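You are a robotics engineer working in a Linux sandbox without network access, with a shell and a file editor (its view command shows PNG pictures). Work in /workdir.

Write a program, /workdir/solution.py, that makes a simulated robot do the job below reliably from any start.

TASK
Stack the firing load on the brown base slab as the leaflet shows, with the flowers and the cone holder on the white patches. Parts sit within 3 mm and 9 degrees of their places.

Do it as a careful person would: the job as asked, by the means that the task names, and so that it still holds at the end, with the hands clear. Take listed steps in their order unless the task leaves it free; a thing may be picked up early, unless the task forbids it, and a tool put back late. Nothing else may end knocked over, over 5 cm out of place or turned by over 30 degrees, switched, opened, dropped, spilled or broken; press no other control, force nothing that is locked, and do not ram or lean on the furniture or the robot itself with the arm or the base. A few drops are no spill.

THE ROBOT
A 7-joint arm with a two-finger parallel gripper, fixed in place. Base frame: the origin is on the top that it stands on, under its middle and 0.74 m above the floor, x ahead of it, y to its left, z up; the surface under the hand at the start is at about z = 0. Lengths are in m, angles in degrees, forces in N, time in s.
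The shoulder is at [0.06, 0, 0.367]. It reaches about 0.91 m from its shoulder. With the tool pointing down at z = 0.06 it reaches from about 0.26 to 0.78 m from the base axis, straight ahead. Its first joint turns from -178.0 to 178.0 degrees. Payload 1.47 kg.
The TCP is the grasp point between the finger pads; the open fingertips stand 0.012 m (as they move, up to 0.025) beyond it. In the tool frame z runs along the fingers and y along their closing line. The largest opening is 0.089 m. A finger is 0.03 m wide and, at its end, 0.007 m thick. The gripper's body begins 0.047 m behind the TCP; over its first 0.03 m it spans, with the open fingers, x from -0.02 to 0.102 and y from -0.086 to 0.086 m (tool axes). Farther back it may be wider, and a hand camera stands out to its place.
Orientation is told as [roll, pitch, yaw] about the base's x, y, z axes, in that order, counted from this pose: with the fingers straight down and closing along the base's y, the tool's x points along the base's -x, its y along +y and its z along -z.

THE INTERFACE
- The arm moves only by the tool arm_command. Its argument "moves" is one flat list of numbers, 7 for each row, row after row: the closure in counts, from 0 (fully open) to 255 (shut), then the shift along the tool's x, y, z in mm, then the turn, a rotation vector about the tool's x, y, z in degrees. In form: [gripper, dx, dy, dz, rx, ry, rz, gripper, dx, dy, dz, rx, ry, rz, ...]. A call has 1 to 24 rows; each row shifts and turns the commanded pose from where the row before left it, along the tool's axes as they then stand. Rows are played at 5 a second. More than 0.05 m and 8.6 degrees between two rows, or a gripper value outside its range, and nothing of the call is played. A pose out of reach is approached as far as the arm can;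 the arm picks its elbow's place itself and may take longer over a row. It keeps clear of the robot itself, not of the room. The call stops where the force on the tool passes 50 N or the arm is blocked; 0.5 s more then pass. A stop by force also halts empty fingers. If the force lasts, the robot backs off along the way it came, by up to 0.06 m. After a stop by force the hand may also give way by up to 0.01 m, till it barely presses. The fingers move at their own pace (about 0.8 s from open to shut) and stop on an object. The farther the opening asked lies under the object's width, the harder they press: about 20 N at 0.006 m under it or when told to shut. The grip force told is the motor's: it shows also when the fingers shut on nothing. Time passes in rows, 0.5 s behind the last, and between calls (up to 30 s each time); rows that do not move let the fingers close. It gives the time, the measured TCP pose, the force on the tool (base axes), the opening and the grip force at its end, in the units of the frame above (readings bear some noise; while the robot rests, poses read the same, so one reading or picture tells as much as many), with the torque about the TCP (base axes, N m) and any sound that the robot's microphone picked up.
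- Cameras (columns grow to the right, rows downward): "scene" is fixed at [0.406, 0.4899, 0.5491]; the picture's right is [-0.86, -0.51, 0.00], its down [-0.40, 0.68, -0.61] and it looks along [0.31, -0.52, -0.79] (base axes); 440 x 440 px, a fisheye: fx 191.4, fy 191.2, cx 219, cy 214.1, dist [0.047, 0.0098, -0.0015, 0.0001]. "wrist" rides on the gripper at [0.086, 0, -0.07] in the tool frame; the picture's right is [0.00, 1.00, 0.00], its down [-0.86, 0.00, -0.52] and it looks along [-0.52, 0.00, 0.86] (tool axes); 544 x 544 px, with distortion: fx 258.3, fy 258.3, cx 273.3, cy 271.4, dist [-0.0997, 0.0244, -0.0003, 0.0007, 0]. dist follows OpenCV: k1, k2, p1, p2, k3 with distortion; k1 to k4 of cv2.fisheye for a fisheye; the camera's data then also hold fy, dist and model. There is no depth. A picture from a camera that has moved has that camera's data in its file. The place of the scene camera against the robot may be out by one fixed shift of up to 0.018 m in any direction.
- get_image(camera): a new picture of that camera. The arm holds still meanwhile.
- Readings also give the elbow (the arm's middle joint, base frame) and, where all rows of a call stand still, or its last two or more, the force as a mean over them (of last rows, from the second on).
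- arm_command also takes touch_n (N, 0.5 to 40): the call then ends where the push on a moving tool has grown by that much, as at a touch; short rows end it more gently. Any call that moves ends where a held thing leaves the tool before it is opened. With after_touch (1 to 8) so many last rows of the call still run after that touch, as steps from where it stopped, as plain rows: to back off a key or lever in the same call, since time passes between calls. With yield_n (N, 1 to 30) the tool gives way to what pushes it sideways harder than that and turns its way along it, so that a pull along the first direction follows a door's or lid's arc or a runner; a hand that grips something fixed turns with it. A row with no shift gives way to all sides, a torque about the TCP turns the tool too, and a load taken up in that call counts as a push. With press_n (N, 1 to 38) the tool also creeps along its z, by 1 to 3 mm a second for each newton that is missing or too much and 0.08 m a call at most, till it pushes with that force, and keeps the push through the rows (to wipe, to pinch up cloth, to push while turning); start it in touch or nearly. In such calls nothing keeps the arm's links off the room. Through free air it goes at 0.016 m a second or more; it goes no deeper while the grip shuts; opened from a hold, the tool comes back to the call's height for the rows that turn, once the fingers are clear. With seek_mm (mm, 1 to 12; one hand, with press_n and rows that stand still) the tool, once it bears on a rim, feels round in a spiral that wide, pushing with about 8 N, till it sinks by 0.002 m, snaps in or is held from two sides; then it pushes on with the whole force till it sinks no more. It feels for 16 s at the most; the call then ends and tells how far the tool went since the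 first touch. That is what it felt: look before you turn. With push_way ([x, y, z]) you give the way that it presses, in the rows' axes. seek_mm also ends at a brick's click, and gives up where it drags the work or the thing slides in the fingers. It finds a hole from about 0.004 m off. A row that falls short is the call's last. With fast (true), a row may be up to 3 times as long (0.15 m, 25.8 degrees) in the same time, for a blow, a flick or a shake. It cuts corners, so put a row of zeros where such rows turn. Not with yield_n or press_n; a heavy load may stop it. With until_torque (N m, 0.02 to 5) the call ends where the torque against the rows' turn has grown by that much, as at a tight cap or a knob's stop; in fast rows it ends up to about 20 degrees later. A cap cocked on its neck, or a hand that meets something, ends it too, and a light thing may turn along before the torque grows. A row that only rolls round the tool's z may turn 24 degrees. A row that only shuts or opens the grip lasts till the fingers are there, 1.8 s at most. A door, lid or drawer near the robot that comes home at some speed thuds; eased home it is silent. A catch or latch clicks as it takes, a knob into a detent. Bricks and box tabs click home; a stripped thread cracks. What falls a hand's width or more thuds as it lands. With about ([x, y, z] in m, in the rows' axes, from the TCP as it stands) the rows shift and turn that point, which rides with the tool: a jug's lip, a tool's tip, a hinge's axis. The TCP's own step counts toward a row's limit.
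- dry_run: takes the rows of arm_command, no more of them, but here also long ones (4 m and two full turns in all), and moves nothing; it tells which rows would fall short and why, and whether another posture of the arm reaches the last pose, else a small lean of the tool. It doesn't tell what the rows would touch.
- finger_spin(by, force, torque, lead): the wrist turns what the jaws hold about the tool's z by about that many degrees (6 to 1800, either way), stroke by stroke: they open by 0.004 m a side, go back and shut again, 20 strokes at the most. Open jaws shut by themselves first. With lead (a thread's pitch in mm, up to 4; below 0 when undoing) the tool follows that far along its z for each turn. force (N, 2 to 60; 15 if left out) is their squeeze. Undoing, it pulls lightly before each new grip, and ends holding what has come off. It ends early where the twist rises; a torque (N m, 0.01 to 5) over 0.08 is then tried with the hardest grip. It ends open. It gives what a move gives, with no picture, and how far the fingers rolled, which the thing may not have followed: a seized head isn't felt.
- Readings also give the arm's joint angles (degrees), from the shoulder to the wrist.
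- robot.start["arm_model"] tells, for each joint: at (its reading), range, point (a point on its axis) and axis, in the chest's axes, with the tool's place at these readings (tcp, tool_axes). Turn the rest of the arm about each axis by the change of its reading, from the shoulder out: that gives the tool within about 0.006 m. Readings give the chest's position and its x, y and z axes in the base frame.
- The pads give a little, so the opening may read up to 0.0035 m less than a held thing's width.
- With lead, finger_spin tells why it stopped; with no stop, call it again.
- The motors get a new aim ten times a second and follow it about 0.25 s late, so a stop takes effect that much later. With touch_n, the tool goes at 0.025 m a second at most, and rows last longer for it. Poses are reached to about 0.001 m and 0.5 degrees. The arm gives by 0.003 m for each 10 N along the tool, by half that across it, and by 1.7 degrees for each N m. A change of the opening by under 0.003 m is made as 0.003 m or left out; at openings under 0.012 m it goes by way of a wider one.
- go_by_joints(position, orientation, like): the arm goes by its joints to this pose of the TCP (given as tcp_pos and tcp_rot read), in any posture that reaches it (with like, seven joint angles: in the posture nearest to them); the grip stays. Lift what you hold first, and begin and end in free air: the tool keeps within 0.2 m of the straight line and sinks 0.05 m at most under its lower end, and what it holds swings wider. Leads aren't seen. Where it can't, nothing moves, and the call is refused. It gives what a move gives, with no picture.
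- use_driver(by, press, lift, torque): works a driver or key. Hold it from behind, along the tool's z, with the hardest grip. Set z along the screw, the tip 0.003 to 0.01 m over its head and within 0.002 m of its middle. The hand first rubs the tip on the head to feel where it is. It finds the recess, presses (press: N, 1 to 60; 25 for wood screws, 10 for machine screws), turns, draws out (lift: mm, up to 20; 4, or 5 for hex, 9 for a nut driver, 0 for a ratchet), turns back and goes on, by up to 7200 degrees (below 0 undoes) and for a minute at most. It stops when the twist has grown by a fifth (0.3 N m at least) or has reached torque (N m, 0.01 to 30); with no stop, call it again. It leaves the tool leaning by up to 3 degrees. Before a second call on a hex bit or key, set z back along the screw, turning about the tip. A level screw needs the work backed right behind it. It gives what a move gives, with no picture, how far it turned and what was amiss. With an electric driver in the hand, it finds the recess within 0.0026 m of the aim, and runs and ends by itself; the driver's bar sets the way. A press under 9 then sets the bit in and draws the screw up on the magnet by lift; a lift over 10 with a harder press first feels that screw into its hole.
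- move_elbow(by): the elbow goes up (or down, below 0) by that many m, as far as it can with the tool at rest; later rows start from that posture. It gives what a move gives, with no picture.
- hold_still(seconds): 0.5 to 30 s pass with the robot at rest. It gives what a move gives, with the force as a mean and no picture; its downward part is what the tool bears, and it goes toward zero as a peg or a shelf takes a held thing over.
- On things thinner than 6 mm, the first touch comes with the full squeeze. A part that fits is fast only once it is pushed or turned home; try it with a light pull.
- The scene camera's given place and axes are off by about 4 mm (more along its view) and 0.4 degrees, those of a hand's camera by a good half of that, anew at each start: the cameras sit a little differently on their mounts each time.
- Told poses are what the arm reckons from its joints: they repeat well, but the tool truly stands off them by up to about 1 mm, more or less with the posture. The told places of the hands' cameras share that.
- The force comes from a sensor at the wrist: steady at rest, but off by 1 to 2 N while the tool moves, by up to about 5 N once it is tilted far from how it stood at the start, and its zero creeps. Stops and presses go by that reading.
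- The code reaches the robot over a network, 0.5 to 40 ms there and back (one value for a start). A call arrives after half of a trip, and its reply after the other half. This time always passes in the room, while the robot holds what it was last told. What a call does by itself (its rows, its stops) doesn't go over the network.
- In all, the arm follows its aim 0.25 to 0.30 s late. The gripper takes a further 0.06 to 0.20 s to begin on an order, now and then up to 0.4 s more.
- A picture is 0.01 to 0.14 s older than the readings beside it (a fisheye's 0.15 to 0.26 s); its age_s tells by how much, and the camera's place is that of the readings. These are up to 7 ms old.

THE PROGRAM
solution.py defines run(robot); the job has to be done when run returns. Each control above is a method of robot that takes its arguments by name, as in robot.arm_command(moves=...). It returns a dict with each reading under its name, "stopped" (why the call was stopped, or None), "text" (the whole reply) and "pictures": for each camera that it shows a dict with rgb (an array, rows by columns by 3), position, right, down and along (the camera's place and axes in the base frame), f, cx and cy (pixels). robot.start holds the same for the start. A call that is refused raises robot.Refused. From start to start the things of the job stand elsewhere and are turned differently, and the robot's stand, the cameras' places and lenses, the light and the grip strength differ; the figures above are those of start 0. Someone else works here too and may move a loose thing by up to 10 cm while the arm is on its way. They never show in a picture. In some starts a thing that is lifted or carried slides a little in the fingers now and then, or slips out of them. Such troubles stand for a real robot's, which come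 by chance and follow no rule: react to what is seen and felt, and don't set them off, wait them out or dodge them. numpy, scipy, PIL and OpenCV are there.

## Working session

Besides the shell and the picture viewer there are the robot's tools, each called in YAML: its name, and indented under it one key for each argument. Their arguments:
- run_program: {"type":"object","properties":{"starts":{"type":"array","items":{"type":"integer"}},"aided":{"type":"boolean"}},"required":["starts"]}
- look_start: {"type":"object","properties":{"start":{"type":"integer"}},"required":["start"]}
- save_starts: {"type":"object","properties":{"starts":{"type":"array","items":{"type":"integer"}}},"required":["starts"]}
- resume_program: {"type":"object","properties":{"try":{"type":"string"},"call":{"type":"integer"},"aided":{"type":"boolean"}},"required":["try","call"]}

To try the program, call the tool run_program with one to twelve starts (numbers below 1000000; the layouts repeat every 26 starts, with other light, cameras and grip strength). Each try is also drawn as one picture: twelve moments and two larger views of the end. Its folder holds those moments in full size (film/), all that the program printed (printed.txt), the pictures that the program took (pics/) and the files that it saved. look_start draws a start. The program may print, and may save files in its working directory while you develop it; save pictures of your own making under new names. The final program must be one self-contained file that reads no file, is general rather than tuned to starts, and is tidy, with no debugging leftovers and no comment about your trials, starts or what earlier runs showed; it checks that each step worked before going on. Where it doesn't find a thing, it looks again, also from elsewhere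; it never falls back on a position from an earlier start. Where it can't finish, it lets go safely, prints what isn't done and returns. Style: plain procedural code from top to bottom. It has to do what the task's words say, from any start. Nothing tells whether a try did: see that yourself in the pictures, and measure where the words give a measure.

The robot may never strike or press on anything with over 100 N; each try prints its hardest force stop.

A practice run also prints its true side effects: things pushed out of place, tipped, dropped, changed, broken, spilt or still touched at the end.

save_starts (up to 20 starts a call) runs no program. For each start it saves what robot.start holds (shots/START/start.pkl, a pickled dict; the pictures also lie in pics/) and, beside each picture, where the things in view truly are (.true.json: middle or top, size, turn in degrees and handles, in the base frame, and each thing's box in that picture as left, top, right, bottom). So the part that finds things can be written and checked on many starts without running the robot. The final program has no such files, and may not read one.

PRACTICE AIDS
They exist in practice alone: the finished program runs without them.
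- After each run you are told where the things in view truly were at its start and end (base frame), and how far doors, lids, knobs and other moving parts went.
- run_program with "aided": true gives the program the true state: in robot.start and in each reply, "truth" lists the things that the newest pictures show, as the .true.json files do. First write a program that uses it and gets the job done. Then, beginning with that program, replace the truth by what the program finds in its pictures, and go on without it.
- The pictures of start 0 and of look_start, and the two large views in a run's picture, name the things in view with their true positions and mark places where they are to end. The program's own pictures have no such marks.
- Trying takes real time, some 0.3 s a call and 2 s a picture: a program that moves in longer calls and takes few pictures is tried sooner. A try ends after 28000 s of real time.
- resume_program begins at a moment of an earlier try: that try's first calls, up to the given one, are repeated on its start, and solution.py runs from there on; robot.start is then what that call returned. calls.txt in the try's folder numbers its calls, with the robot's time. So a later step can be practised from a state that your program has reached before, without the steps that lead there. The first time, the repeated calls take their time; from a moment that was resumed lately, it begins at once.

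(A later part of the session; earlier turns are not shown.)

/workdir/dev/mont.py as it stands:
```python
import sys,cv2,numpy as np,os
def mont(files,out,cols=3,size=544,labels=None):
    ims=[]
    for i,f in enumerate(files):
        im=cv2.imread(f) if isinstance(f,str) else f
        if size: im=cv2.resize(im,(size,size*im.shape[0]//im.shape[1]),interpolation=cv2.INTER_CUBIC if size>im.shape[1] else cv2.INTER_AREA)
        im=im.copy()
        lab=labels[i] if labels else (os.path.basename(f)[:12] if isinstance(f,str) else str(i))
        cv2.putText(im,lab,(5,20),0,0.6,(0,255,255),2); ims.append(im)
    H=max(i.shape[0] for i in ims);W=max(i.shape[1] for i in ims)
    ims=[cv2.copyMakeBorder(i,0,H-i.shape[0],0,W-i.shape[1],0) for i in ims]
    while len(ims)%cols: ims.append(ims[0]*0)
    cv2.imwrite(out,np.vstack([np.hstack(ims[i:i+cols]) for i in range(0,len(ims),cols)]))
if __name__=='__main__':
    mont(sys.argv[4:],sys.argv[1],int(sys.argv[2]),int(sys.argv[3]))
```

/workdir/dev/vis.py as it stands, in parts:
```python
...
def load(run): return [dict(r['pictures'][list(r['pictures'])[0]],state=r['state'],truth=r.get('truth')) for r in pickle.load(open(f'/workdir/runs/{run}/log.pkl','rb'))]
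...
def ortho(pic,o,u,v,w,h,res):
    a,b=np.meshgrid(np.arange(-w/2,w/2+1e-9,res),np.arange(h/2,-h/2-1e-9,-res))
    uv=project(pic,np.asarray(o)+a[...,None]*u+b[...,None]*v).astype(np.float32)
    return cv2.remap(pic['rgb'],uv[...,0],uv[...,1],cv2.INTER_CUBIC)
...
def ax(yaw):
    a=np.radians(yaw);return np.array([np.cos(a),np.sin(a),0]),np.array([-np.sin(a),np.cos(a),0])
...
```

View /tmp/m1.png

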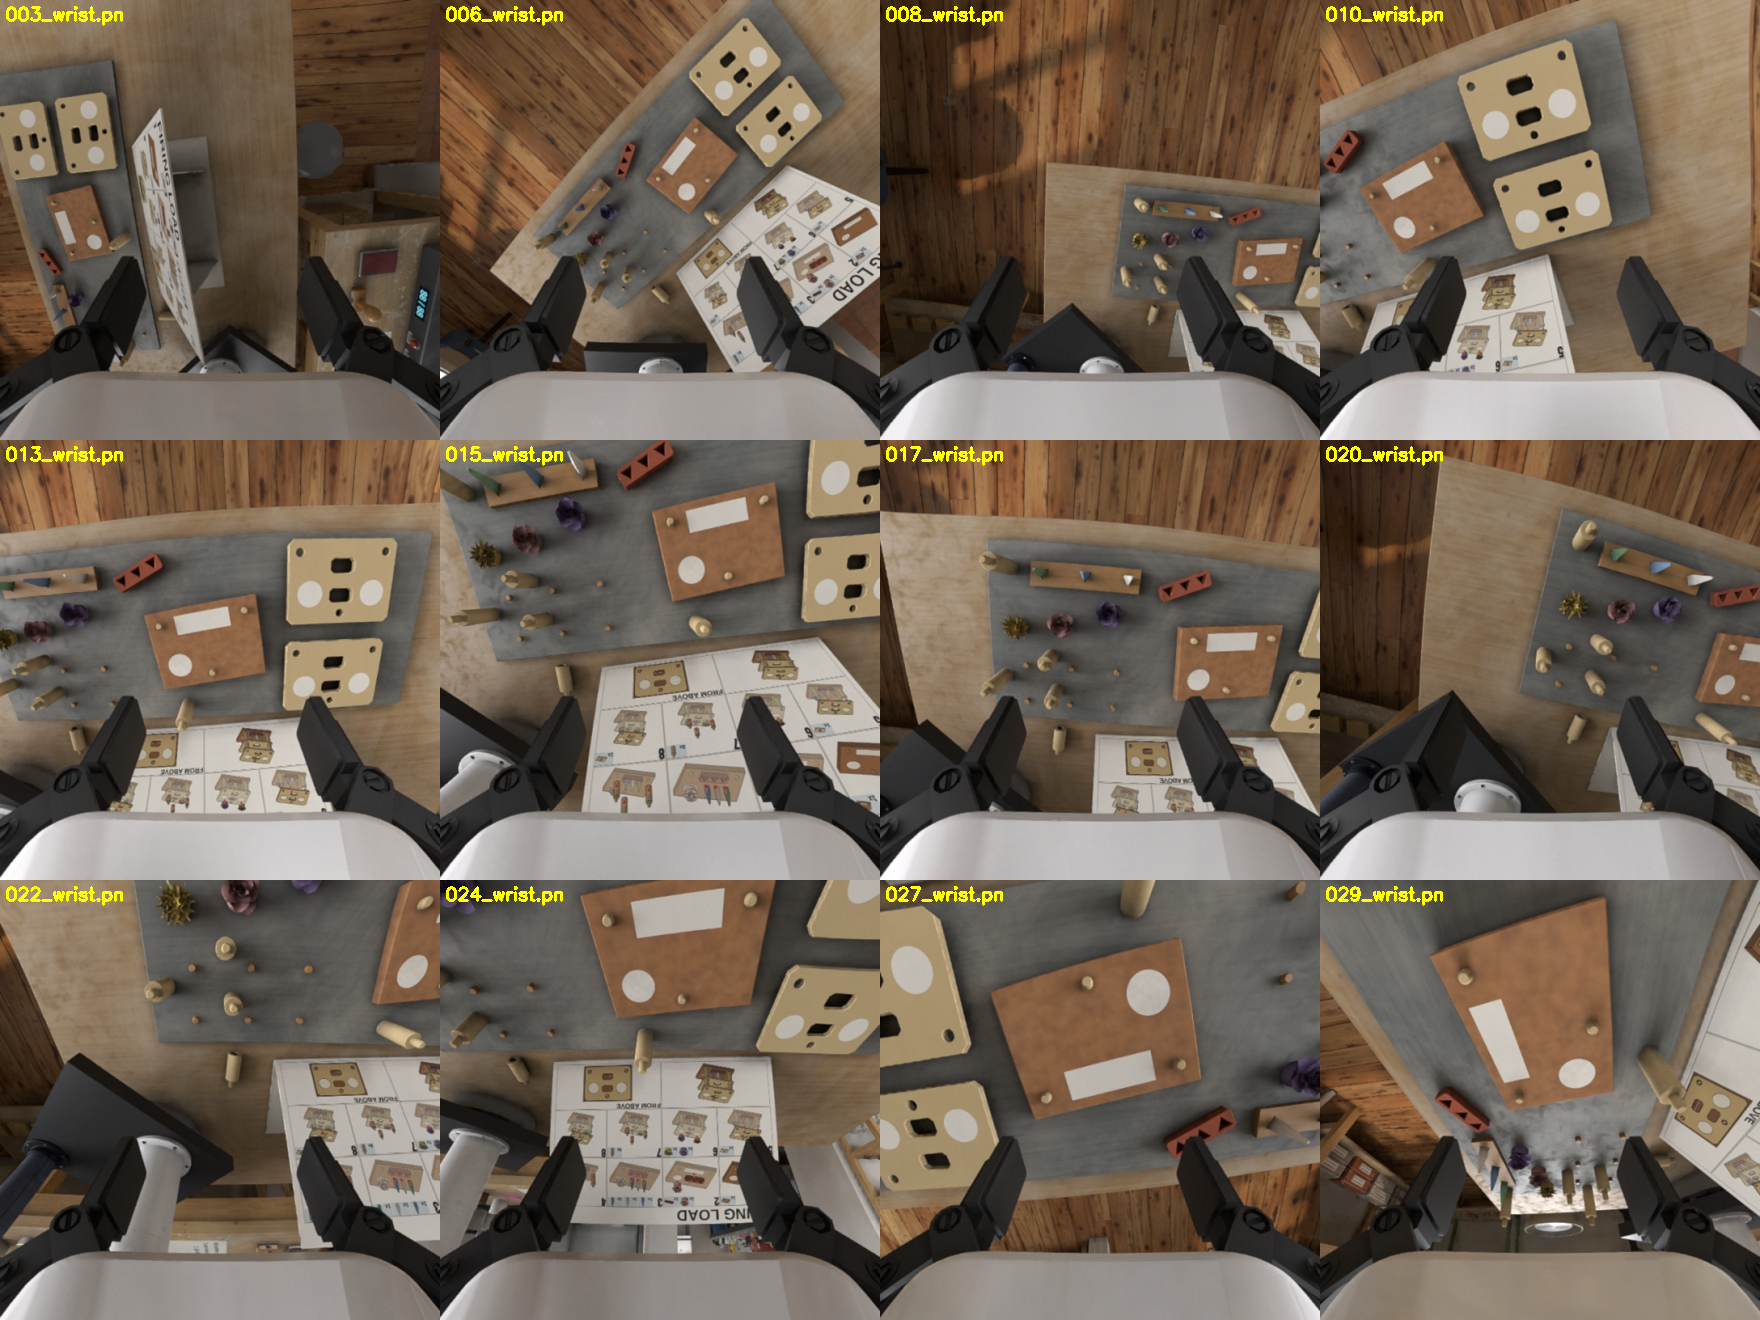

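run_program:
  starts: [0,4,5,6,8,9,11,14,17,20,22,25]
  aided: true

```text
start 0: the program ran to its end; ended at 40 s after 29 calls; force stops 0; side effects: none; picture: runs/011_start0/film.png
truly, at the start (base frame, m): kiln base slab middle [0.562, -0.016, 0.026], turned -43.0 degrees; tall kiln prop middle [0.482, -0.117, 0.056], turned -102.0 degrees; tall kiln prop middle [0.348, 0.187, 0.056], turned 81.0 degrees; tall kiln prop middle [0.295, 0.234, 0.056], turned -99.0 degrees; kiln shelf board middle [0.791, -0.1, 0.029], turned 135.0 degrees; short kiln prop middle [0.282, 0.081, 0.047], turned -109.0 degrees; short kiln prop middle [0.387, 0.404, 0.047], turned -93.0 degrees; short kiln prop middle [0.259, 0.141, 0.047], turned -28.0 degrees; kiln shelf board middle [0.674, -0.217, 0.029], turned 135.0 degrees; unfired rose middle [0.389, 0.227, 0.03], turned 135.0 degrees; unfired dahlia middle [0.308, 0.326, 0.028], turned 4.0 degrees; unfired peony middle [0.577, 0.199, 0.03], turned -107.0 degrees; cone holder middle [0.633, 0.096, 0.02], turned 135.0 degrees; green firing cone middle [0.408, 0.324, 0.041], turned 135.0 degrees; white firing cone middle [0.507, 0.225, 0.041], turned 135.0 degrees; blue firing cone middle [0.458, 0.274, 0.041], turned 135.0 degrees
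truly, at the end (base frame, m): kiln base slab middle [0.562, -0.016, 0.026], turned -43.0 degrees; tall kiln prop middle [0.482, -0.117, 0.056], turned -102.0 degrees; tall kiln prop middle [0.348, 0.187, 0.056], turned 81.0 degrees; tall kiln prop middle [0.295, 0.234, 0.056], turned -99.0 degrees; kiln shelf board middle [0.791, -0.1, 0.029], turned 135.0 degrees; short kiln prop middle [0.282, 0.081, 0.047], turned -109.0 degrees; short kiln prop middle [0.387, 0.404, 0.047], turned -93.0 degrees; short kiln prop middle [0.259, 0.141, 0.047], turned -28.0 degrees; kiln shelf board middle [0.674, -0.217, 0.029], turned 135.0 degrees; unfired rose middle [0.389, 0.227, 0.03], turned 135.0 degrees; unfired dahlia middle [0.308, 0.326, 0.028], turned 4.0 degrees; unfired peony middle [0.577, 0.199, 0.03], turned -107.0 degrees; cone holder middle [0.633, 0.096, 0.02], turned 135.0 degrees; kiln ware board middle [0.555, 0.018, 0.012], turned 135.0 degrees; firing load leaflet middle [0.373, -0.206, 0.133], turned 135.0 degrees

start 4: the program ran to its end; ended at 40 s after 29 calls; force stops 0; side effects: none; picture: runs/011_start4/film.png
truly, at the start (base frame, m): kiln base slab middle [0.448, -0.341, 0.026], turned 91.0 degrees; tall kiln prop middle [0.569, -0.195, 0.056], turned 166.0 degrees; tall kiln prop middle [0.384, -0.036, 0.056], turned 171.0 degrees; tall kiln prop middle [0.317, 0.063, 0.056], turned 22.0 degrees; kiln shelf board middle [0.556, -0.589, 0.029], turned 91.0 degrees; short kiln prop middle [0.255, -0.074, 0.012], turned 92.0 degrees; short kiln prop middle [0.494, 0.061, 0.047], turned 179.0 degrees; short kiln prop middle [0.455, 0.051, 0.047], turned -3.0 degrees; kiln shelf board middle [0.391, -0.592,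 0.029], turned 91.0 degrees; unfired rose middle [0.455, -0.045, 0.03], turned -94.0 degrees; unfired dahlia middle [0.571, 0.042, 0.028], turned -111.0 degrees; unfired peony middle [0.322, -0.4, 0.03], turned 174.0 degrees; cone holder middle [0.569, -0.431, 0.02], turned 60.0 degrees; green firing cone middle [0.575, -0.018, 0.041], turned 91.0 degrees; white firing cone middle [0.577, -0.158, 0.041], turned 91.0 degrees; blue firing cone middle [0.576, -0.088, 0.041], turned 91.0 degrees
truly, at the end (base frame, m): kiln base slab middle [0.448, -0.341, 0.026], turned 91.0 degrees; tall kiln prop middle [0.569, -0.195, 0.056], turned 166.0 degrees; tall kiln prop middle [0.384, -0.036, 0.056], turned 171.0 degrees; tall kiln prop middle [0.317, 0.063, 0.056], turned 22.0 degrees; kiln shelf board middle [0.556, -0.589, 0.029], turned 91.0 degrees; short kiln prop middle [0.255, -0.074, 0.012], turned 92.0 degrees; kiln shelf board middle [0.391, -0.592, 0.029], turned 91.0 degrees; unfired peony middle [0.322, -0.4, 0.03], turned 174.0 degrees; cone holder middle [0.569, -0.431, 0.02], turned 60.0 degrees; kiln ware board middle [0.468, -0.34, 0.012], turned 91.0 degrees; firing load leaflet middle [0.179, -0.345, 0.133], turned 91.0 degrees

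start 5: the program ran to its end; ended at 39 s after 29 calls; force stops 0; side effects: none; picture: runs/011_start5/film.png
truly, at the start (base frame, m): kiln base slab middle [0.54, 0.008, 0.026], turned 134.0 degrees; tall kiln prop middle [0.352, 0.157, 0.056], turned 3.0 degrees; tall kiln prop middle [0.183, 0.206, 0.056], turned 120.0 degrees; tall kiln prop middle [0.221, 0.187, 0.056], turned 134.0 degrees; kiln shelf board middle [0.787, -0.1, 0.029], turned 134.0 degrees; short kiln prop middle [0.206, 0.091, 0.012], turned 135.0 degrees; short kiln prop middle [0.306, 0.206, 0.047], turned 65.0 degrees; short kiln prop middle [0.275, 0.239, 0.047], turned 134.0 degrees; kiln shelf board middle [0.669, -0.215, 0.029], turned 134.0 degrees; unfired rose middle [0.392, 0.234, 0.03], turned 134.0 degrees; unfired dahlia middle [0.357, 0.374, 0.028], turned 159.0 degrees; unfired peony middle [0.428, -0.038, 0.03], turned -32.0 degrees; cone holder middle [0.667, 0.057, 0.02], turned 168.0 degrees; green firing cone middle [0.413, 0.331, 0.041], turned 134.0 degrees; white firing cone middle [0.51, 0.23, 0.041], turned 134.0 degrees; blue firing cone middle [0.462, 0.28, 0.041], turned 134.0 degrees
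truly, at the end (base frame, m): kiln base slab middle [0.54, 0.008, 0.026], turned 134.0 degrees; tall kiln prop middle [0.352, 0.157, 0.056], turned 3.0 degrees; tall kiln prop middle [0.183, 0.206, 0.056], turned 120.0 degrees; tall kiln prop middle [0.221, 0.187, 0.056], turned 134.0 degrees; kiln shelf board middle [0.787, -0.1, 0.029], turned 134.0 degrees; short kiln prop middle [0.206, 0.091, 0.012], turned 135.0 degrees; short kiln prop middle [0.306, 0.206, 0.047], turned 65.0 degrees; short kiln prop middle [0.275, 0.239, 0.047], turned 134.0 degrees; kiln shelf board middle [0.669, -0.215, 0.029], turned 134.0 degrees; unfired rose middle [0.392, 0.234, 0.03], turned 134.0 degrees; unfired peony middle [0.428, -0.038, 0.03], turned -32.0 degrees; cone holder middle [0.667, 0.057, 0.02], turned 168.0 degrees; kiln ware board middle [0.554, 0.022, 0.012], turned 134.0 degrees; firing load leaflet middle [0.362, -0.199, 0.133], turned 134.0 degrees

start 6: the program ran to its end; ended at 38 s after 29 calls; force stops 0; side effects: none; picture: runs/011_start6/film.png
truly, at the start (base frame, m): kiln base slab middle [0.593, -0.042, 0.026], turned -58.0 degrees; tall kiln prop middle [0.438, -0.075, 0.056], turned -60.0 degrees; tall kiln prop middle [0.491, 0.294, 0.056], turned -136.0 degrees; tall kiln prop middle [0.372, 0.266, 0.056], turned -163.0 degrees; kiln shelf board middle [0.861, -0.171, 0.029], turned 135.0 degrees; short kiln prop middle [0.709, -0.143, 0.047], turned -137.0 degrees; short kiln prop middle [0.331, 0.112, 0.047], turned -15.0 degrees; short kiln prop middle [0.414, 0.3, 0.047], turned 156.0 degrees; kiln shelf board middle [0.745, -0.288, 0.029], turned 135.0 degrees; unfired rose middle [0.475, 0.177, 0.03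], turned 31.0 degrees; unfired dahlia middle [0.298, 0.193, 0.028], turned 9.0 degrees; unfired peony middle [0.431, 0.059, 0.03], turned -19.0 degrees; cone holder middle [0.717, -0.001, 0.02], turned -46.0 degrees; green firing cone middle [0.479, 0.253, 0.041], turned 135.0 degrees; white firing cone middle [0.578, 0.154, 0.041], turned 135.0 degrees; blue firing cone middle [0.529, 0.204, 0.041], turned 135.0 degrees
truly, at the end (base frame, m): kiln base slab middle [0.593, -0.042, 0.026], turned -58.0 degrees; tall kiln prop middle [0.438, -0.075, 0.056], turned -60.0 degrees; tall kiln prop middle [0.491, 0.294, 0.056], turned -136.0 degrees; tall kiln prop middle [0.372, 0.266, 0.056], turned -163.0 degrees; kiln shelf board middle [0.861, -0.171, 0.029], turned 135.0 degrees; short kiln prop middle [0.709, -0.143, 0.047], turned -137.0 degrees; short kiln prop middle [0.331, 0.112, 0.047], turned -15.0 degrees; short kiln prop middle [0.414, 0.3, 0.047], turned 156.0 degrees; kiln shelf board middle [0.745, -0.288, 0.029], turned 135.0 degrees; unfired rose middle [0.475, 0.177, 0.03], turned 31.0 degrees; unfired dahlia middle [0.298, 0.193, 0.028], turned 9.0 degrees; unfired peony middle [0.431, 0.059, 0.03], turned -19.0 degrees; cone holder middle [0.717, -0.001, 0.02], turned -46.0 degrees; white firing cone middle [0.578, 0.154, 0.041], turned 135.0 degrees; blue firing cone middle [0.529, 0.204, 0.041], turned 135.0 degrees; kiln ware board middle [0.626, -0.053, 0.012], turned 135.0 degrees

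start 8: the program ran to its end; ended at 37 s after 29 calls; force stops 0; side effects: none; picture: runs/011_start8/film.png
truly, at the start (base frame, m): kiln base slab middle [0.48, 0.385, 0.026], turned 180.0 degrees; tall kiln prop middle [0.255, 0.48, 0.056], turned 67.0 degrees; tall kiln prop middle [0.084, 0.302, 0.056], turned -36.0 degrees; tall kiln prop middle [0.209, 0.422, 0.056], turned 90.0 degrees; kiln shelf board middle [0.73, 0.488, 0.029], turned 180.0 degrees; short kiln prop middle [0.606, 0.469, 0.047], turned 20.0 degrees; short kiln prop middle [0.194, 0.309, 0.047], turned -23.0 degrees; short kiln prop middle [0.203, 0.261, 0.047], turned 32.0 degrees; kiln shelf board middle [0.73, 0.323, 0.029], turned 180.0 degrees; unfired rose middle [0.086, 0.545, 0.03], turned 26.0 degrees; unfired dahlia middle [0.082, 0.43, 0.028], turned -131.0 degrees; unfired peony middle [0.328, 0.46, 0.03], turned -34.0 degrees; cone holder middle [0.48, 0.515, 0.02], turned -180.0 degrees; green firing cone middle [0.16, 0.518, 0.041], turned 180.0 degrees; white firing cone middle [0.3, 0.518, 0.041], turned 180.0 degrees; blue firing cone middle [0.23, 0.518, 0.041], turned 180.0 degrees
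truly, at the end (base frame, m): kiln base slab middle [0.48, 0.385, 0.026], turned 180.0 degrees; tall kiln prop middle [0.255, 0.48, 0.056], turned 67.0 degrees; tall kiln prop middle [0.084, 0.302, 0.056], turned -36.0 degrees; tall kiln prop middle [0.209, 0.422, 0.056], turned 90.0 degrees; kiln shelf board middle [0.73, 0.488, 0.029], turned 180.0 degrees; short kiln prop middle [0.606, 0.469, 0.047], turned 20.0 degrees; short kiln prop middle [0.194, 0.309, 0.047], turned -23.0 degrees; short kiln prop middle [0.203, 0.261, 0.047], turned 32.0 degrees; kiln shelf board middle [0.73, 0.323, 0.029], turned 180.0 degrees; unfired rose middle [0.086, 0.545, 0.03], turned 26.0 degrees; unfired dahlia middle [0.082, 0.43, 0.028], turned -131.0 degrees; unfired peony middle [0.328, 0.46, 0.03], turned -34.0 degrees; cone holder middle [0.48, 0.515, 0.02], turned -180.0 degrees; kiln ware board middle [0.48, 0.405, 0.012], turned 180.0 degrees; firing load leaflet middle [0.516, 0.113, 0.133], turned 179.0 degrees

start 9: the program ran to its end; ended at 37 s after 29 calls; force stops 0; side effects: none; picture: runs/011_start9/film.png
truly, at the start (base frame, m): kiln base slab middle [0.43, -0.421, 0.026], turned 90.0 degrees; tall kiln prop middle [0.601, -0.226, 0.056], turned -66.0 degrees; tall kiln prop middle [0.326, -0.028, 0.056], turned -124.0 degrees; tall kiln prop middle [0.36, -0.112, 0.056], turned -96.0 degrees; kiln shelf board middle [0.533, -0.671, 0.029], turned 90.0 degrees; short kiln prop middle [0.299, -0.317, 0.047], turned -95.0 degrees; short kiln prop middle [0.601, -0.151, 0.047], turned -111.0 degrees; short kiln prop middle [0.392, -0.052, 0.047], turned -99.0 degrees; kiln shelf board middle [0.368, -0.671, 0.029],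 turned 90.0 degrees; unfired rose middle [0.606, -0.029, 0.03], turned 90.0 degrees; unfired dahlia middle [0.464, -0.081, 0.028], turned 114.0 degrees; unfired peony middle [0.516, -0.002, 0.03], turned -45.0 degrees; cone holder middle [0.559, -0.501, 0.02], turned -47.0 degrees; green firing cone middle [0.563, -0.101, 0.041], turned 90.0 degrees; white firing cone middle [0.563, -0.241, 0.041], turned 90.0 degrees; blue firing cone middle [0.563, -0.171, 0.041], turned 90.0 degrees
truly, at the end (base frame, m): kiln base slab middle [0.43, -0.421, 0.026], turned 90.0 degrees; tall kiln prop middle [0.601, -0.226, 0.056], turned -66.0 degrees; tall kiln prop middle [0.326, -0.028, 0.056], turned -124.0 degrees; tall kiln prop middle [0.36, -0.112, 0.056], turned -96.0 degrees; kiln shelf board middle [0.533, -0.671, 0.029], turned 90.0 degrees; short kiln prop middle [0.299, -0.317, 0.047], turned -95.0 degrees; short kiln prop middle [0.601, -0.151, 0.047], turned -111.0 degrees; short kiln prop middle [0.392, -0.052, 0.047], turned -99.0 degrees; kiln shelf board middle [0.368, -0.671, 0.029], turned 90.0 degrees; unfired rose middle [0.606, -0.029, 0.03], turned 90.0 degrees; unfired dahlia middle [0.464, -0.081, 0.028], turned 114.0 degrees; unfired peony middle [0.516, -0.002, 0.03], turned -45.0 degrees; cone holder middle [0.559, -0.501, 0.02], turned -47.0 degrees; green firing cone middle [0.563, -0.101, 0.041], turned 90.0 degrees; white firing cone middle [0.563, -0.241, 0.041], turned 90.0 degrees; blue firing cone middle [0.563, -0.171, 0.041], turned 90.0 degrees

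start 11: the program ran to its end; ended at 36 s after 29 calls; force stops 0; side effects: none; picture: runs/011_start11/film.png
truly, at the start (base frame, m): kiln base slab middle [0.458, 0.45, 0.026], turned -176.0 degrees; tall kiln prop middle [0.277, 0.344, 0.056], turned -58.0 degrees; tall kiln prop middle [0.102, 0.391, 0.056], turned -8.0 degrees; tall kiln prop middle [0.04, 0.541, 0.056], turned 125.0 degrees; kiln shelf board middle [0.68, 0.538, 0.029], turned 180.0 degrees; short kiln prop middle [0.359, 0.578, 0.047], turned -170.0 degrees; short kiln prop middle [0.093, 0.603, 0.047], turned -93.0 degrees; short kiln prop middle [0.059, 0.375, 0.047], turned -81.0 degrees; kiln shelf board middle [0.68, 0.373, 0.029], turned 180.0 degrees; unfired rose middle [0.163, 0.366, 0.03], turned 72.0 degrees; unfired dahlia middle [0.08, 0.485, 0.028], turned 180.0 degrees; unfired peony middle [0.279, 0.461, 0.03], turned -5.0 degrees; cone holder middle [0.43, 0.565, 0.02], turned -180.0 degrees; green firing cone middle [0.11, 0.568, 0.041], turned 180.0 degrees; white firing cone middle [0.25, 0.568, 0.041], turned 180.0 degrees; blue firing cone middle [0.18, 0.568, 0.041], turned 180.0 degrees
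truly, at the end (base frame, m): kiln base slab middle [0.458, 0.45, 0.026], turned -176.0 degrees; tall kiln prop middle [0.277, 0.344, 0.056], turned -58.0 degrees; tall kiln prop middle [0.102, 0.391, 0.056], turned -8.0 degrees; tall kiln prop middle [0.04, 0.541, 0.056], turned 125.0 degrees; kiln shelf board middle [0.68, 0.538, 0.029], turned 180.0 degrees; short kiln prop middle [0.359, 0.578, 0.047], turned -170.0 degrees; short kiln prop middle [0.093, 0.603, 0.047], turned -93.0 degrees; short kiln prop middle [0.059, 0.375, 0.047], turned -81.0 degrees; kiln shelf board middle [0.68, 0.373, 0.029], turned 180.0 degrees; unfired rose middle [0.163, 0.366, 0.03], turned 72.0 degrees; unfired dahlia middle [0.08, 0.485, 0.028], turned 180.0 degrees; unfired peony middle [0.279, 0.461, 0.03], turned -5.0 degrees; cone holder middle [0.43, 0.565, 0.02], turned -180.0 degrees; green firing cone middle [0.11, 0.568, 0.041], turned 180.0 degrees; white firing cone middle [0.25, 0.568, 0.041], turned 180.0 degrees; blue firing cone middle [0.18, 0.568, 0.041], turned 180.0 degrees

start 14: the program ran to its end; ended at 38 s after 29 calls; force stops 0; side effects: none; picture: runs/011_start14/film.png
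truly, at the start (base frame, m): kiln base slab middle [0.436, -0.438, 0.026], turned 89.0 degrees; tall kiln prop middle [0.304, -0.231, 0.056], turned -136.0 degrees; tall kiln prop middle [0.363, -0.154, 0.056], turned -157.0 degrees; tall kiln prop middle [0.319, -0.03, 0.056], turned -126.0 degrees; kiln shelf board middle [0.534, -0.69, 0.029], turned 89.0 degrees; short kiln prop middle [0.6, -0.437, 0.047], turned 180.0 degrees; short kiln prop middle [0.535, -0.147, 0.047], turned -21.0 degrees; short kiln prop middle [0.317, -0.131, 0.047], turned 146.0 degrees; kiln shelf board middle [0.369, -0.687, 0.029], turned 89.0 degrees; unfired rose middle [0.577, -0.035, 0.03], turned 130.0 degrees; unfired dahlia middle [0.452, -0.158, 0.028], turned 92.0 degrees; unfired peony middle [0.323, -0.356, 0.03], turned 37.0 degrees; cone holder middle [0.543, -0.516, 0.02], turned 73.0 degrees; green firing cone middle [0.575, -0.121, 0.041], turned 89.0 degrees; white firing cone middle [0.572, -0.261, 0.041], turned 89.0 degrees; blue firing cone middle [0.574, -0.191, 0.041], turned 89.0 degrees
truly, at the end (base frame, m): kiln base slab middle [0.436, -0.438, 0.026], turned 89.0 degrees; tall kiln prop middle [0.304, -0.231, 0.056], turned -136.0 degrees; tall kiln prop middle [0.363, -0.154, 0.056], turned -157.0 degrees; tall kiln prop middle [0.319, -0.03, 0.056], turned -126.0 degrees; kiln shelf board middle [0.534, -0.69, 0.029], turned 89.0 degrees; short kiln prop middle [0.6, -0.437, 0.047], turned 180.0 degrees; short kiln prop middle [0.535, -0.147, 0.047], turned -21.0 degrees; short kiln prop middle [0.317, -0.131, 0.047], turned 146.0 degrees; kiln shelf board middle [0.369, -0.687, 0.029], turned 89.0 degrees; unfired rose middle [0.577, -0.035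, 0.03], turned 130.0 degrees; unfired dahlia middle [0.452, -0.158, 0.028], turned 92.0 degrees; unfired peony middle [0.323, -0.356, 0.03], turned 37.0 degrees; cone holder middle [0.543, -0.516, 0.02], turned 73.0 degrees; kiln ware board middle [0.456, -0.439, 0.012], turned 89.0 degrees; firing load leaflet middle [0.172, -0.377, 0.133], turned 90.0 degrees
refused it found no way there; nothing moved [-31. -46.  -0. 160.   3.  62. -36.] [1.00327987e-16]

start 17: the program ran to its end; ended at 39 s after 29 calls; force stops 0; side effects: none; picture: runs/011_start17/film.png
truly, at the start (base frame, m): kiln base slab middle [0.612, -0.067, 0.026], turned 135.0 degrees; tall kiln prop middle [0.631, 0.105, 0.056], turned 152.0 degrees; tall kiln prop middle [0.318, 0.071, 0.056], turned 9.0 degrees; tall kiln prop middle [0.252, 0.13, 0.056], turned -160.0 degrees; kiln shelf board middle [0.861, -0.171, 0.029], turned 135.0 degrees; short kiln prop middle [0.271, 0.251, 0.013], turned -133.0 degrees; short kiln prop middle [0.453, 0.333, 0.047], turned -47.0 degrees; short kiln prop middle [0.363, 0.087, 0.047], turned 133.0 degrees; kiln shelf board middle [0.745, -0.288, 0.029], turned 135.0 degrees; unfired rose middle [0.475, 0.169, 0.03], turned -83.0 degrees; unfired dahlia middle [0.376, 0.228, 0.028], turned 150.0 degrees; unfired peony middle [0.441, -0.042, 0.03], turned 71.0 degrees; cone holder middle [0.701, 0.011, 0.02], turned 162.0 degrees; green firing cone middle [0.479, 0.253, 0.041], turned 135.0 degrees; white firing cone middle [0.578, 0.154, 0.041], turned 135.0 degrees; blue firing cone middle [0.529, 0.204, 0.041], turned 135.0 degrees
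truly, at the end (base frame, m): kiln base slab middle [0.612, -0.067, 0.026], turned 135.0 degrees; tall kiln prop middle [0.631, 0.105, 0.056], turned 152.0 degrees; tall kiln prop middle [0.318, 0.071, 0.056], turned 9.0 degrees; tall kiln prop middle [0.252, 0.13, 0.056], turned -160.0 degrees; kiln shelf board middle [0.861, -0.171, 0.029], turned 135.0 degrees; short kiln prop middle [0.271, 0.251, 0.013], turned -133.0 degrees; short kiln prop middle [0.453, 0.333, 0.047], turned -47.0 degrees; short kiln prop middle [0.363, 0.087, 0.047], turned 133.0 degrees; kiln shelf board middle [0.745, -0.288, 0.029], turned 135.0 degrees; unfired rose middle [0.475, 0.169, 0.03], turned -83.0 degrees; unfired dahlia middle [0.376, 0.228, 0.028], turned 150.0 degrees; unfired peony middle [0.441, -0.042, 0.03], turned 71.0 degrees; cone holder middle [0.701, 0.011, 0.02], turned 162.0 degrees; kiln ware board middle [0.626, -0.053, 0.012], turned 135.0 degrees; firing load leaflet middle [0.437, -0.274, 0.133], turned 136.0 degrees

start 20: the program ran to its end; ended at 38 s after 29 calls; force stops 0; side effects: none; picture: runs/011_start20/film.png
truly, at the start (base frame, m): kiln base slab middle [0.612, -0.067, 0.026], turned 135.0 degrees; tall kiln prop middle [0.606, 0.192, 0.056], turned 2.0 degrees; tall kiln prop middle [0.491, 0.299, 0.056], turned -159.0 degrees; tall kiln prop middle [0.254, 0.146, 0.056], turned -175.0 degrees; kiln shelf board middle [0.861, -0.171, 0.029], turned 135.0 degrees; short kiln prop middle [0.445, -0.088, 0.047], turned 142.0 degrees; short kiln prop middle [0.361, 0.103, 0.047], turned 13.0 degrees; short kiln prop middle [0.314, 0.069, 0.047], turned 21.0 degrees; kiln shelf board middle [0.745, -0.288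, 0.029], turned 135.0 degrees; unfired rose middle [0.46, 0.157, 0.03], turned 135.0 degrees; unfired dahlia middle [0.416, 0.31, 0.028], turned 39.0 degrees; unfired peony middle [0.41, 0.05, 0.03], turned -172.0 degrees; cone holder middle [0.704, 0.025, 0.02], turned 135.0 degrees; green firing cone middle [0.479, 0.253, 0.041], turned 135.0 degrees; white firing cone middle [0.578, 0.154, 0.041], turned 135.0 degrees; blue firing cone middle [0.529, 0.204, 0.041], turned 135.0 degrees
truly, at the end (base frame, m): kiln base slab middle [0.612, -0.067, 0.026], turned 135.0 degrees; tall kiln prop middle [0.606, 0.192, 0.056], turned 2.0 degrees; tall kiln prop middle [0.491, 0.299, 0.056], turned -159.0 degrees; tall kiln prop middle [0.254, 0.146, 0.056], turned -175.0 degrees; kiln shelf board middle [0.861, -0.171, 0.029], turned 135.0 degrees; short kiln prop middle [0.445, -0.088, 0.047], turned 142.0 degrees; short kiln prop middle [0.361, 0.103, 0.047], turned 13.0 degrees; short kiln prop middle [0.314, 0.069, 0.047], turned 21.0 degrees; kiln shelf board middle [0.745, -0.288, 0.029], turned 135.0 degrees; unfired rose middle [0.46, 0.157, 0.03], turned 135.0 degrees; unfired dahlia middle [0.416, 0.31, 0.028], turned 39.0 degrees; unfired peony middle [0.41, 0.05, 0.03], turned -172.0 degrees; cone holder middle [0.704, 0.025, 0.02], turned 135.0 degrees; kiln ware board middle [0.626, -0.053, 0.012], turned 135.0 degrees; firing load leaflet middle [0.406, -0.246, 0.133], turned 136.0 degrees

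start 22: the program ran to its end; ended at 37 s after 29 calls; force stops 0; side effects: none; picture: runs/011_start22/film.png
truly, at the start (base frame, m): kiln base slab middle [0.541, 0.004, 0.026], turned 135.0 degrees; tall kiln prop middle [0.317, 0.093, 0.056], turned -57.0 degrees; tall kiln prop middle [0.262, 0.115, 0.056], turned 101.0 degrees; tall kiln prop middle [0.206, 0.226, 0.056], turned 93.0 degrees; kiln shelf board middle [0.791, -0.1, 0.029], turned 135.0 degrees; short kiln prop middle [0.159, 0.112, 0.012], turned 137.0 degrees; short kiln prop middle [0.344, 0.192, 0.047], turned -140.0 degrees; short kiln prop middle [0.27, 0.207, 0.047], turned -47.0 degrees; kiln shelf board middle [0.674, -0.217, 0.029], turned 135.0 degrees; unfired rose middle [0.356, 0.26, 0.03], turned 129.0 degrees; unfired dahlia middle [0.329, 0.352, 0.028], turned 169.0 degrees; unfired peony middle [0.491, 0.152, 0.03], turned 0.0 degrees; cone holder middle [0.66, 0.072, 0.02], turned 67.0 degrees; green firing cone middle [0.408, 0.324, 0.041], turned 135.0 degrees; white firing cone middle [0.507, 0.225, 0.041], turned 135.0 degrees; blue firing cone middle [0.458, 0.274, 0.041], turned 135.0 degrees
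truly, at the end (base frame, m): kiln base slab middle [0.541, 0.004, 0.026], turned 135.0 degrees; tall kiln prop middle [0.317, 0.093, 0.056], turned -57.0 degrees; tall kiln prop middle [0.262, 0.115, 0.056], turned 101.0 degrees; tall kiln prop middle [0.206, 0.226, 0.056], turned 93.0 degrees; kiln shelf board middle [0.791, -0.1, 0.029], turned 135.0 degrees; short kiln prop middle [0.159, 0.112, 0.012], turned 137.0 degrees; short kiln prop middle [0.344, 0.192, 0.047], turned -140.0 degrees; short kiln prop middle [0.27, 0.207, 0.047], turned -47.0 degrees; kiln shelf board middle [0.674, -0.217, 0.029], turned 135.0 degrees; unfired rose middle [0.356, 0.26, 0.03], turned 129.0 degrees; unfired dahlia middle [0.329, 0.352, 0.028], turned 169.0 degrees; unfired peony middle [0.491, 0.152, 0.03], turned 0.0 degrees; cone holder middle [0.66, 0.072, 0.02], turned 67.0 degrees; kiln ware board middle [0.555, 0.018, 0.012], turned 135.0 degrees; firing load leaflet middle [0.365, -0.202, 0.133], turned 133.0 degrees

start 25: the program ran to its end; ended at 36 s after 29 calls; force stops 0; side effects: none; picture: runs/011_start25/film.png
truly, at the start (base frame, m): kiln base slab middle [0.504, -0.199, 0.026], turned 46.0 degrees; tall kiln prop middle [0.845, 0.139, 0.013], turned 137.0 degrees; tall kiln prop middle [0.71, 0.031, 0.056], turned 65.0 degrees; tall kiln prop middle [0.653, 0.131, 0.056], turned 57.0 degrees; kiln shelf board middle [0.405, -0.451, 0.029], turned 46.0 degrees; short kiln prop middle [0.672, 0.183, 0.047], turned -132.0 degrees; short kiln prop middle [0.672, 0.062, 0.047], turned -99.0 degrees; short kiln prop middle [0.745, 0.127, 0.047], turned 180.0 degrees; kiln shelf board middle [0.286, -0.336, 0.029],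 turned 46.0 degrees; unfired rose middle [0.769, 0.055, 0.03], turned 39.0 degrees; unfired dahlia middle [0.839, 0.007, 0.028], turned 110.0 degrees; unfired peony middle [0.637, -0.303, 0.03], turned 172.0 degrees; cone holder middle [0.611, -0.239, 0.02], turned 46.0 degrees; green firing cone middle [0.821, -0.061, 0.041], turned 46.0 degrees; white firing cone middle [0.724, -0.161, 0.041], turned 46.0 degrees; blue firing cone middle [0.773, -0.111, 0.041], turned 46.0 degrees
truly, at the end (base frame, m): kiln base slab middle [0.504, -0.199, 0.026], turned 46.0 degrees; tall kiln prop middle [0.845, 0.139, 0.013], turned 137.0 degrees; tall kiln prop middle [0.71, 0.031, 0.056], turned 65.0 degrees; tall kiln prop middle [0.653, 0.131, 0.056], turned 57.0 degrees; kiln shelf board middle [0.405, -0.451, 0.029], turned 46.0 degrees; short kiln prop middle [0.672, 0.183, 0.047], turned -132.0 degrees; short kiln prop middle [0.672, 0.062, 0.047], turned -99.0 degrees; short kiln prop middle [0.745, 0.127, 0.047], turned 180.0 degrees; kiln shelf board middle [0.286, -0.336, 0.029], turned 46.0 degrees; unfired rose middle [0.769, 0.055, 0.03], turned 39.0 degrees; unfired dahlia middle [0.839, 0.007, 0.028], turned 110.0 degrees; unfired peony middle [0.637, -0.303, 0.03], turned 172.0 degrees; cone holder middle [0.611, -0.239, 0.02], turned 46.0 degrees; white firing cone middle [0.724, -0.161, 0.041], turned 46.0 degrees; kiln ware board middle [0.518, -0.213, 0.012], turned 46.0 degrees; firing load leaflet middle [0.295, -0.017, 0.133], turned 45.0 degrees
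```

```bash
cd /workdir; cat > dev/data.py <<'E'
import sys,glob;sys.path.insert(0,'/workdir/dev')
from vis import *
RUNS={int(d.split('start')[1]):d.split('/')[-1] for d in sorted(glob.glob('/workdir/runs/01[01]_start*'))}
RUNS=dict(sorted(RUNS.items()))
def get(s):
    P=load(RUNS[s]); T={}
    for p in P:
        for t in p['truth']:
            k=t['name']
            if not any(np.linalg.norm(np.array(o['centre'])-t['centre'])<0.005 for o in T.get(k,[])): T.setdefault(k,[]).append(t)
    return P,T
E
cat > /tmp/t.py <<'E'
import sys;sys.path.insert(0,'/workdir/dev')
from data import *
ims=[];lab=[]
for s in RUNS:
    P,T=get(s); L=T['firing load leaflet'][0]; M=T['kiln ware board'][0]
    u,v=ax(L['yaw']); mu,mv=ax(M['yaw']); d=np.array(L['centre'])-M['centre']
    print(s,L['size'],round(d@mu,3),round(d@mv,3),L['yaw']-M['yaw'],M['size'],M['centre'],M['yaw'],list(T) if s==0 else '')
    p=[p for p in P if p['state']['tag']=='leaflet'][0]
    up=v*np.sin(np.radians(27))+np.array([0,0,np.cos(np.radians(27))])
    o=np.array(L['centre'])*[1,1,0]-0.0965*v+up*0.1485
    ims.append(ortho(p,o,u,up,0.44,0.32,0.001)[...,::-1]);lab.append(str(s))
mont(ims,'/tmp/m1.png',4,None,lab)
E
python /tmp/t.py
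```

```text
0 [0.42, 0.193, 0.265] -0.03 0.287 0.0 [0.84, 0.33, 0.024] [0.555, 0.018, 0.012] 135.0 ['kiln base slab', 'tall kiln prop', 'kiln shelf board', 'short kiln prop', 'unfired rose', 'unfired dahlia', 'unfired peony', 'cone holder', 'white firing cone', 'firing load leaflet', 'green firing cone', 'blue firing cone', 'kiln ware board']
1 [0.42, 0.193, 0.265] -0.0 0.286 0.0 [0.84, 0.33, 0.024] [0.513, -0.202, 0.012] 45.0 
2 [0.42, 0.193, 0.265] -0.002 0.289 2.0 [0.84, 0.33, 0.024] [0.621, -0.052, 0.012] 135.0 
3 [0.42, 0.193, 0.265] -0.003 0.287 -2.0 [0.84, 0.33, 0.024] [0.626, -0.053, 0.012] 135.0 
4 [0.42, 0.193, 0.265] 0.0 0.289 0.0 [0.84, 0.33, 0.024] [0.468, -0.34, 0.012] 91.0 
5 [0.42, 0.193, 0.265] -0.026 0.292 0.0 [0.84, 0.33, 0.024] [0.554, 0.022, 0.012] 134.0 
6 [0.42, 0.193, 0.265] -0.08 0.291 -3.0 [0.84, 0.33, 0.024] [0.626, -0.053, 0.012] 135.0 
8 [0.42, 0.193, 0.265] -0.036 0.292 -1.0 [0.84, 0.33, 0.024] [0.48, 0.405, 0.012] 180.0 Traceback (most recent call last):
  File "/tmp/t.py", line 5, in <module>
    P,T=get(s); L=T['firing load leaflet'][0]; M=T['kiln ware board'][0]
                  ~^^^^^^^^^^^^^^^^^^^^^^^
KeyError: 'firing load leaflet'
```

View /tmp/m1.png

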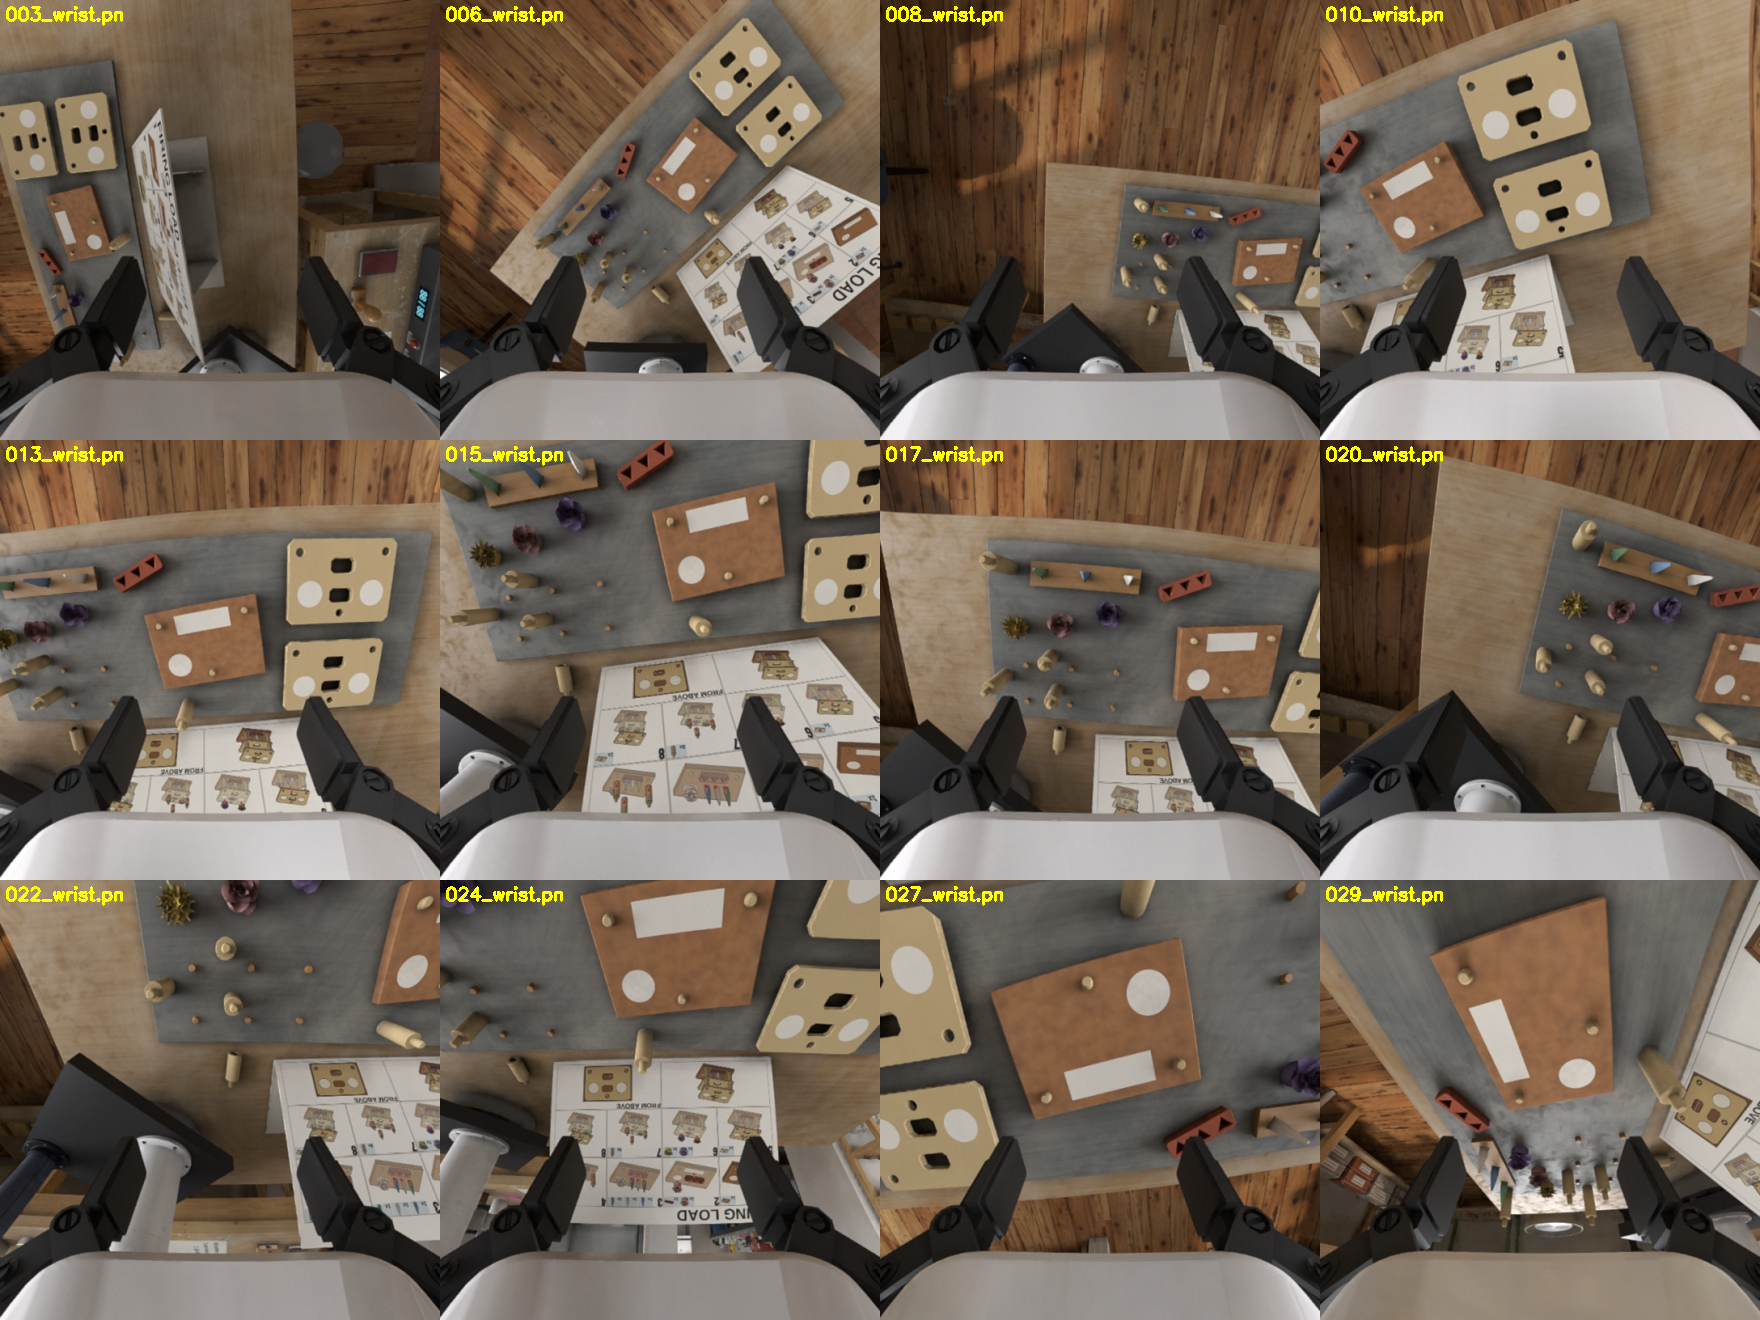

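```bash
cd /workdir; cat >> dev/data.py <<'E'
def matframe(T):
    if 'kiln ware board' in T: M=T['kiln ware board'][0]; return np.array(M['centre'])*[1,1,0],M['yaw']
    b=T['kiln shelf board']; return (np.array(b[0]['centre'])+b[1]['centre'])/2*[1,1,0]+0.25*ax(b[0]['yaw'])[0],b[0]['yaw']
E
cat > /tmp/t.py <<'E'
import sys;sys.path.insert(0,'/workdir/dev')
from data import *
ims=[];lab=[]
for s in RUNS:
    P,T=get(s); mo,my=matframe(T); mu,mv=ax(my)
    L=T.get('firing load leaflet',[dict(centre=mo+0.287*mv,yaw=my)])[0]
    u,v=ax(L['yaw']); d=np.array(L['centre'])-mo
    print(s,round(d@mu,3),round(d@mv,3),L['yaw']-my,end=' | ')
    p=[p for p in P if p['state']['tag']=='leaflet'][0]
    up=v*np.sin(np.radians(27))+np.array([0,0,np.cos(np.radians(27))])
    o=np.array(L['centre'])*[1,1,0]-0.0965*v+up*0.1485
    ims.append(ortho(p,o,u,up,0.44,0.32,0.001)[...,::-1]);lab.append(str(s))
mont(ims,'/tmp/m1.png',4,None,lab)
E
python /tmp/t.py
```

```text
0 -0.03 0.287 0.0 | 1 -0.0 0.286 0.0 | 2 -0.002 0.289 2.0 | 3 -0.003 0.287 -2.0 | 4 0.0 0.289 0.0 | 5 -0.026 0.292 0.0 | 6 -0.08 0.291 -3.0 | 8 -0.036 0.292 -1.0 | 9 -0.0 0.287 0.0 | 11 -0.096 0.292 -3.0 | 14 0.057 0.285 1.0 | 17 -0.023 0.29 1.0 | 20 0.019 0.292 1.0 | 22 -0.021 0.29 -2.0 | 25 -0.014 0.297 -1.0 | 
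```

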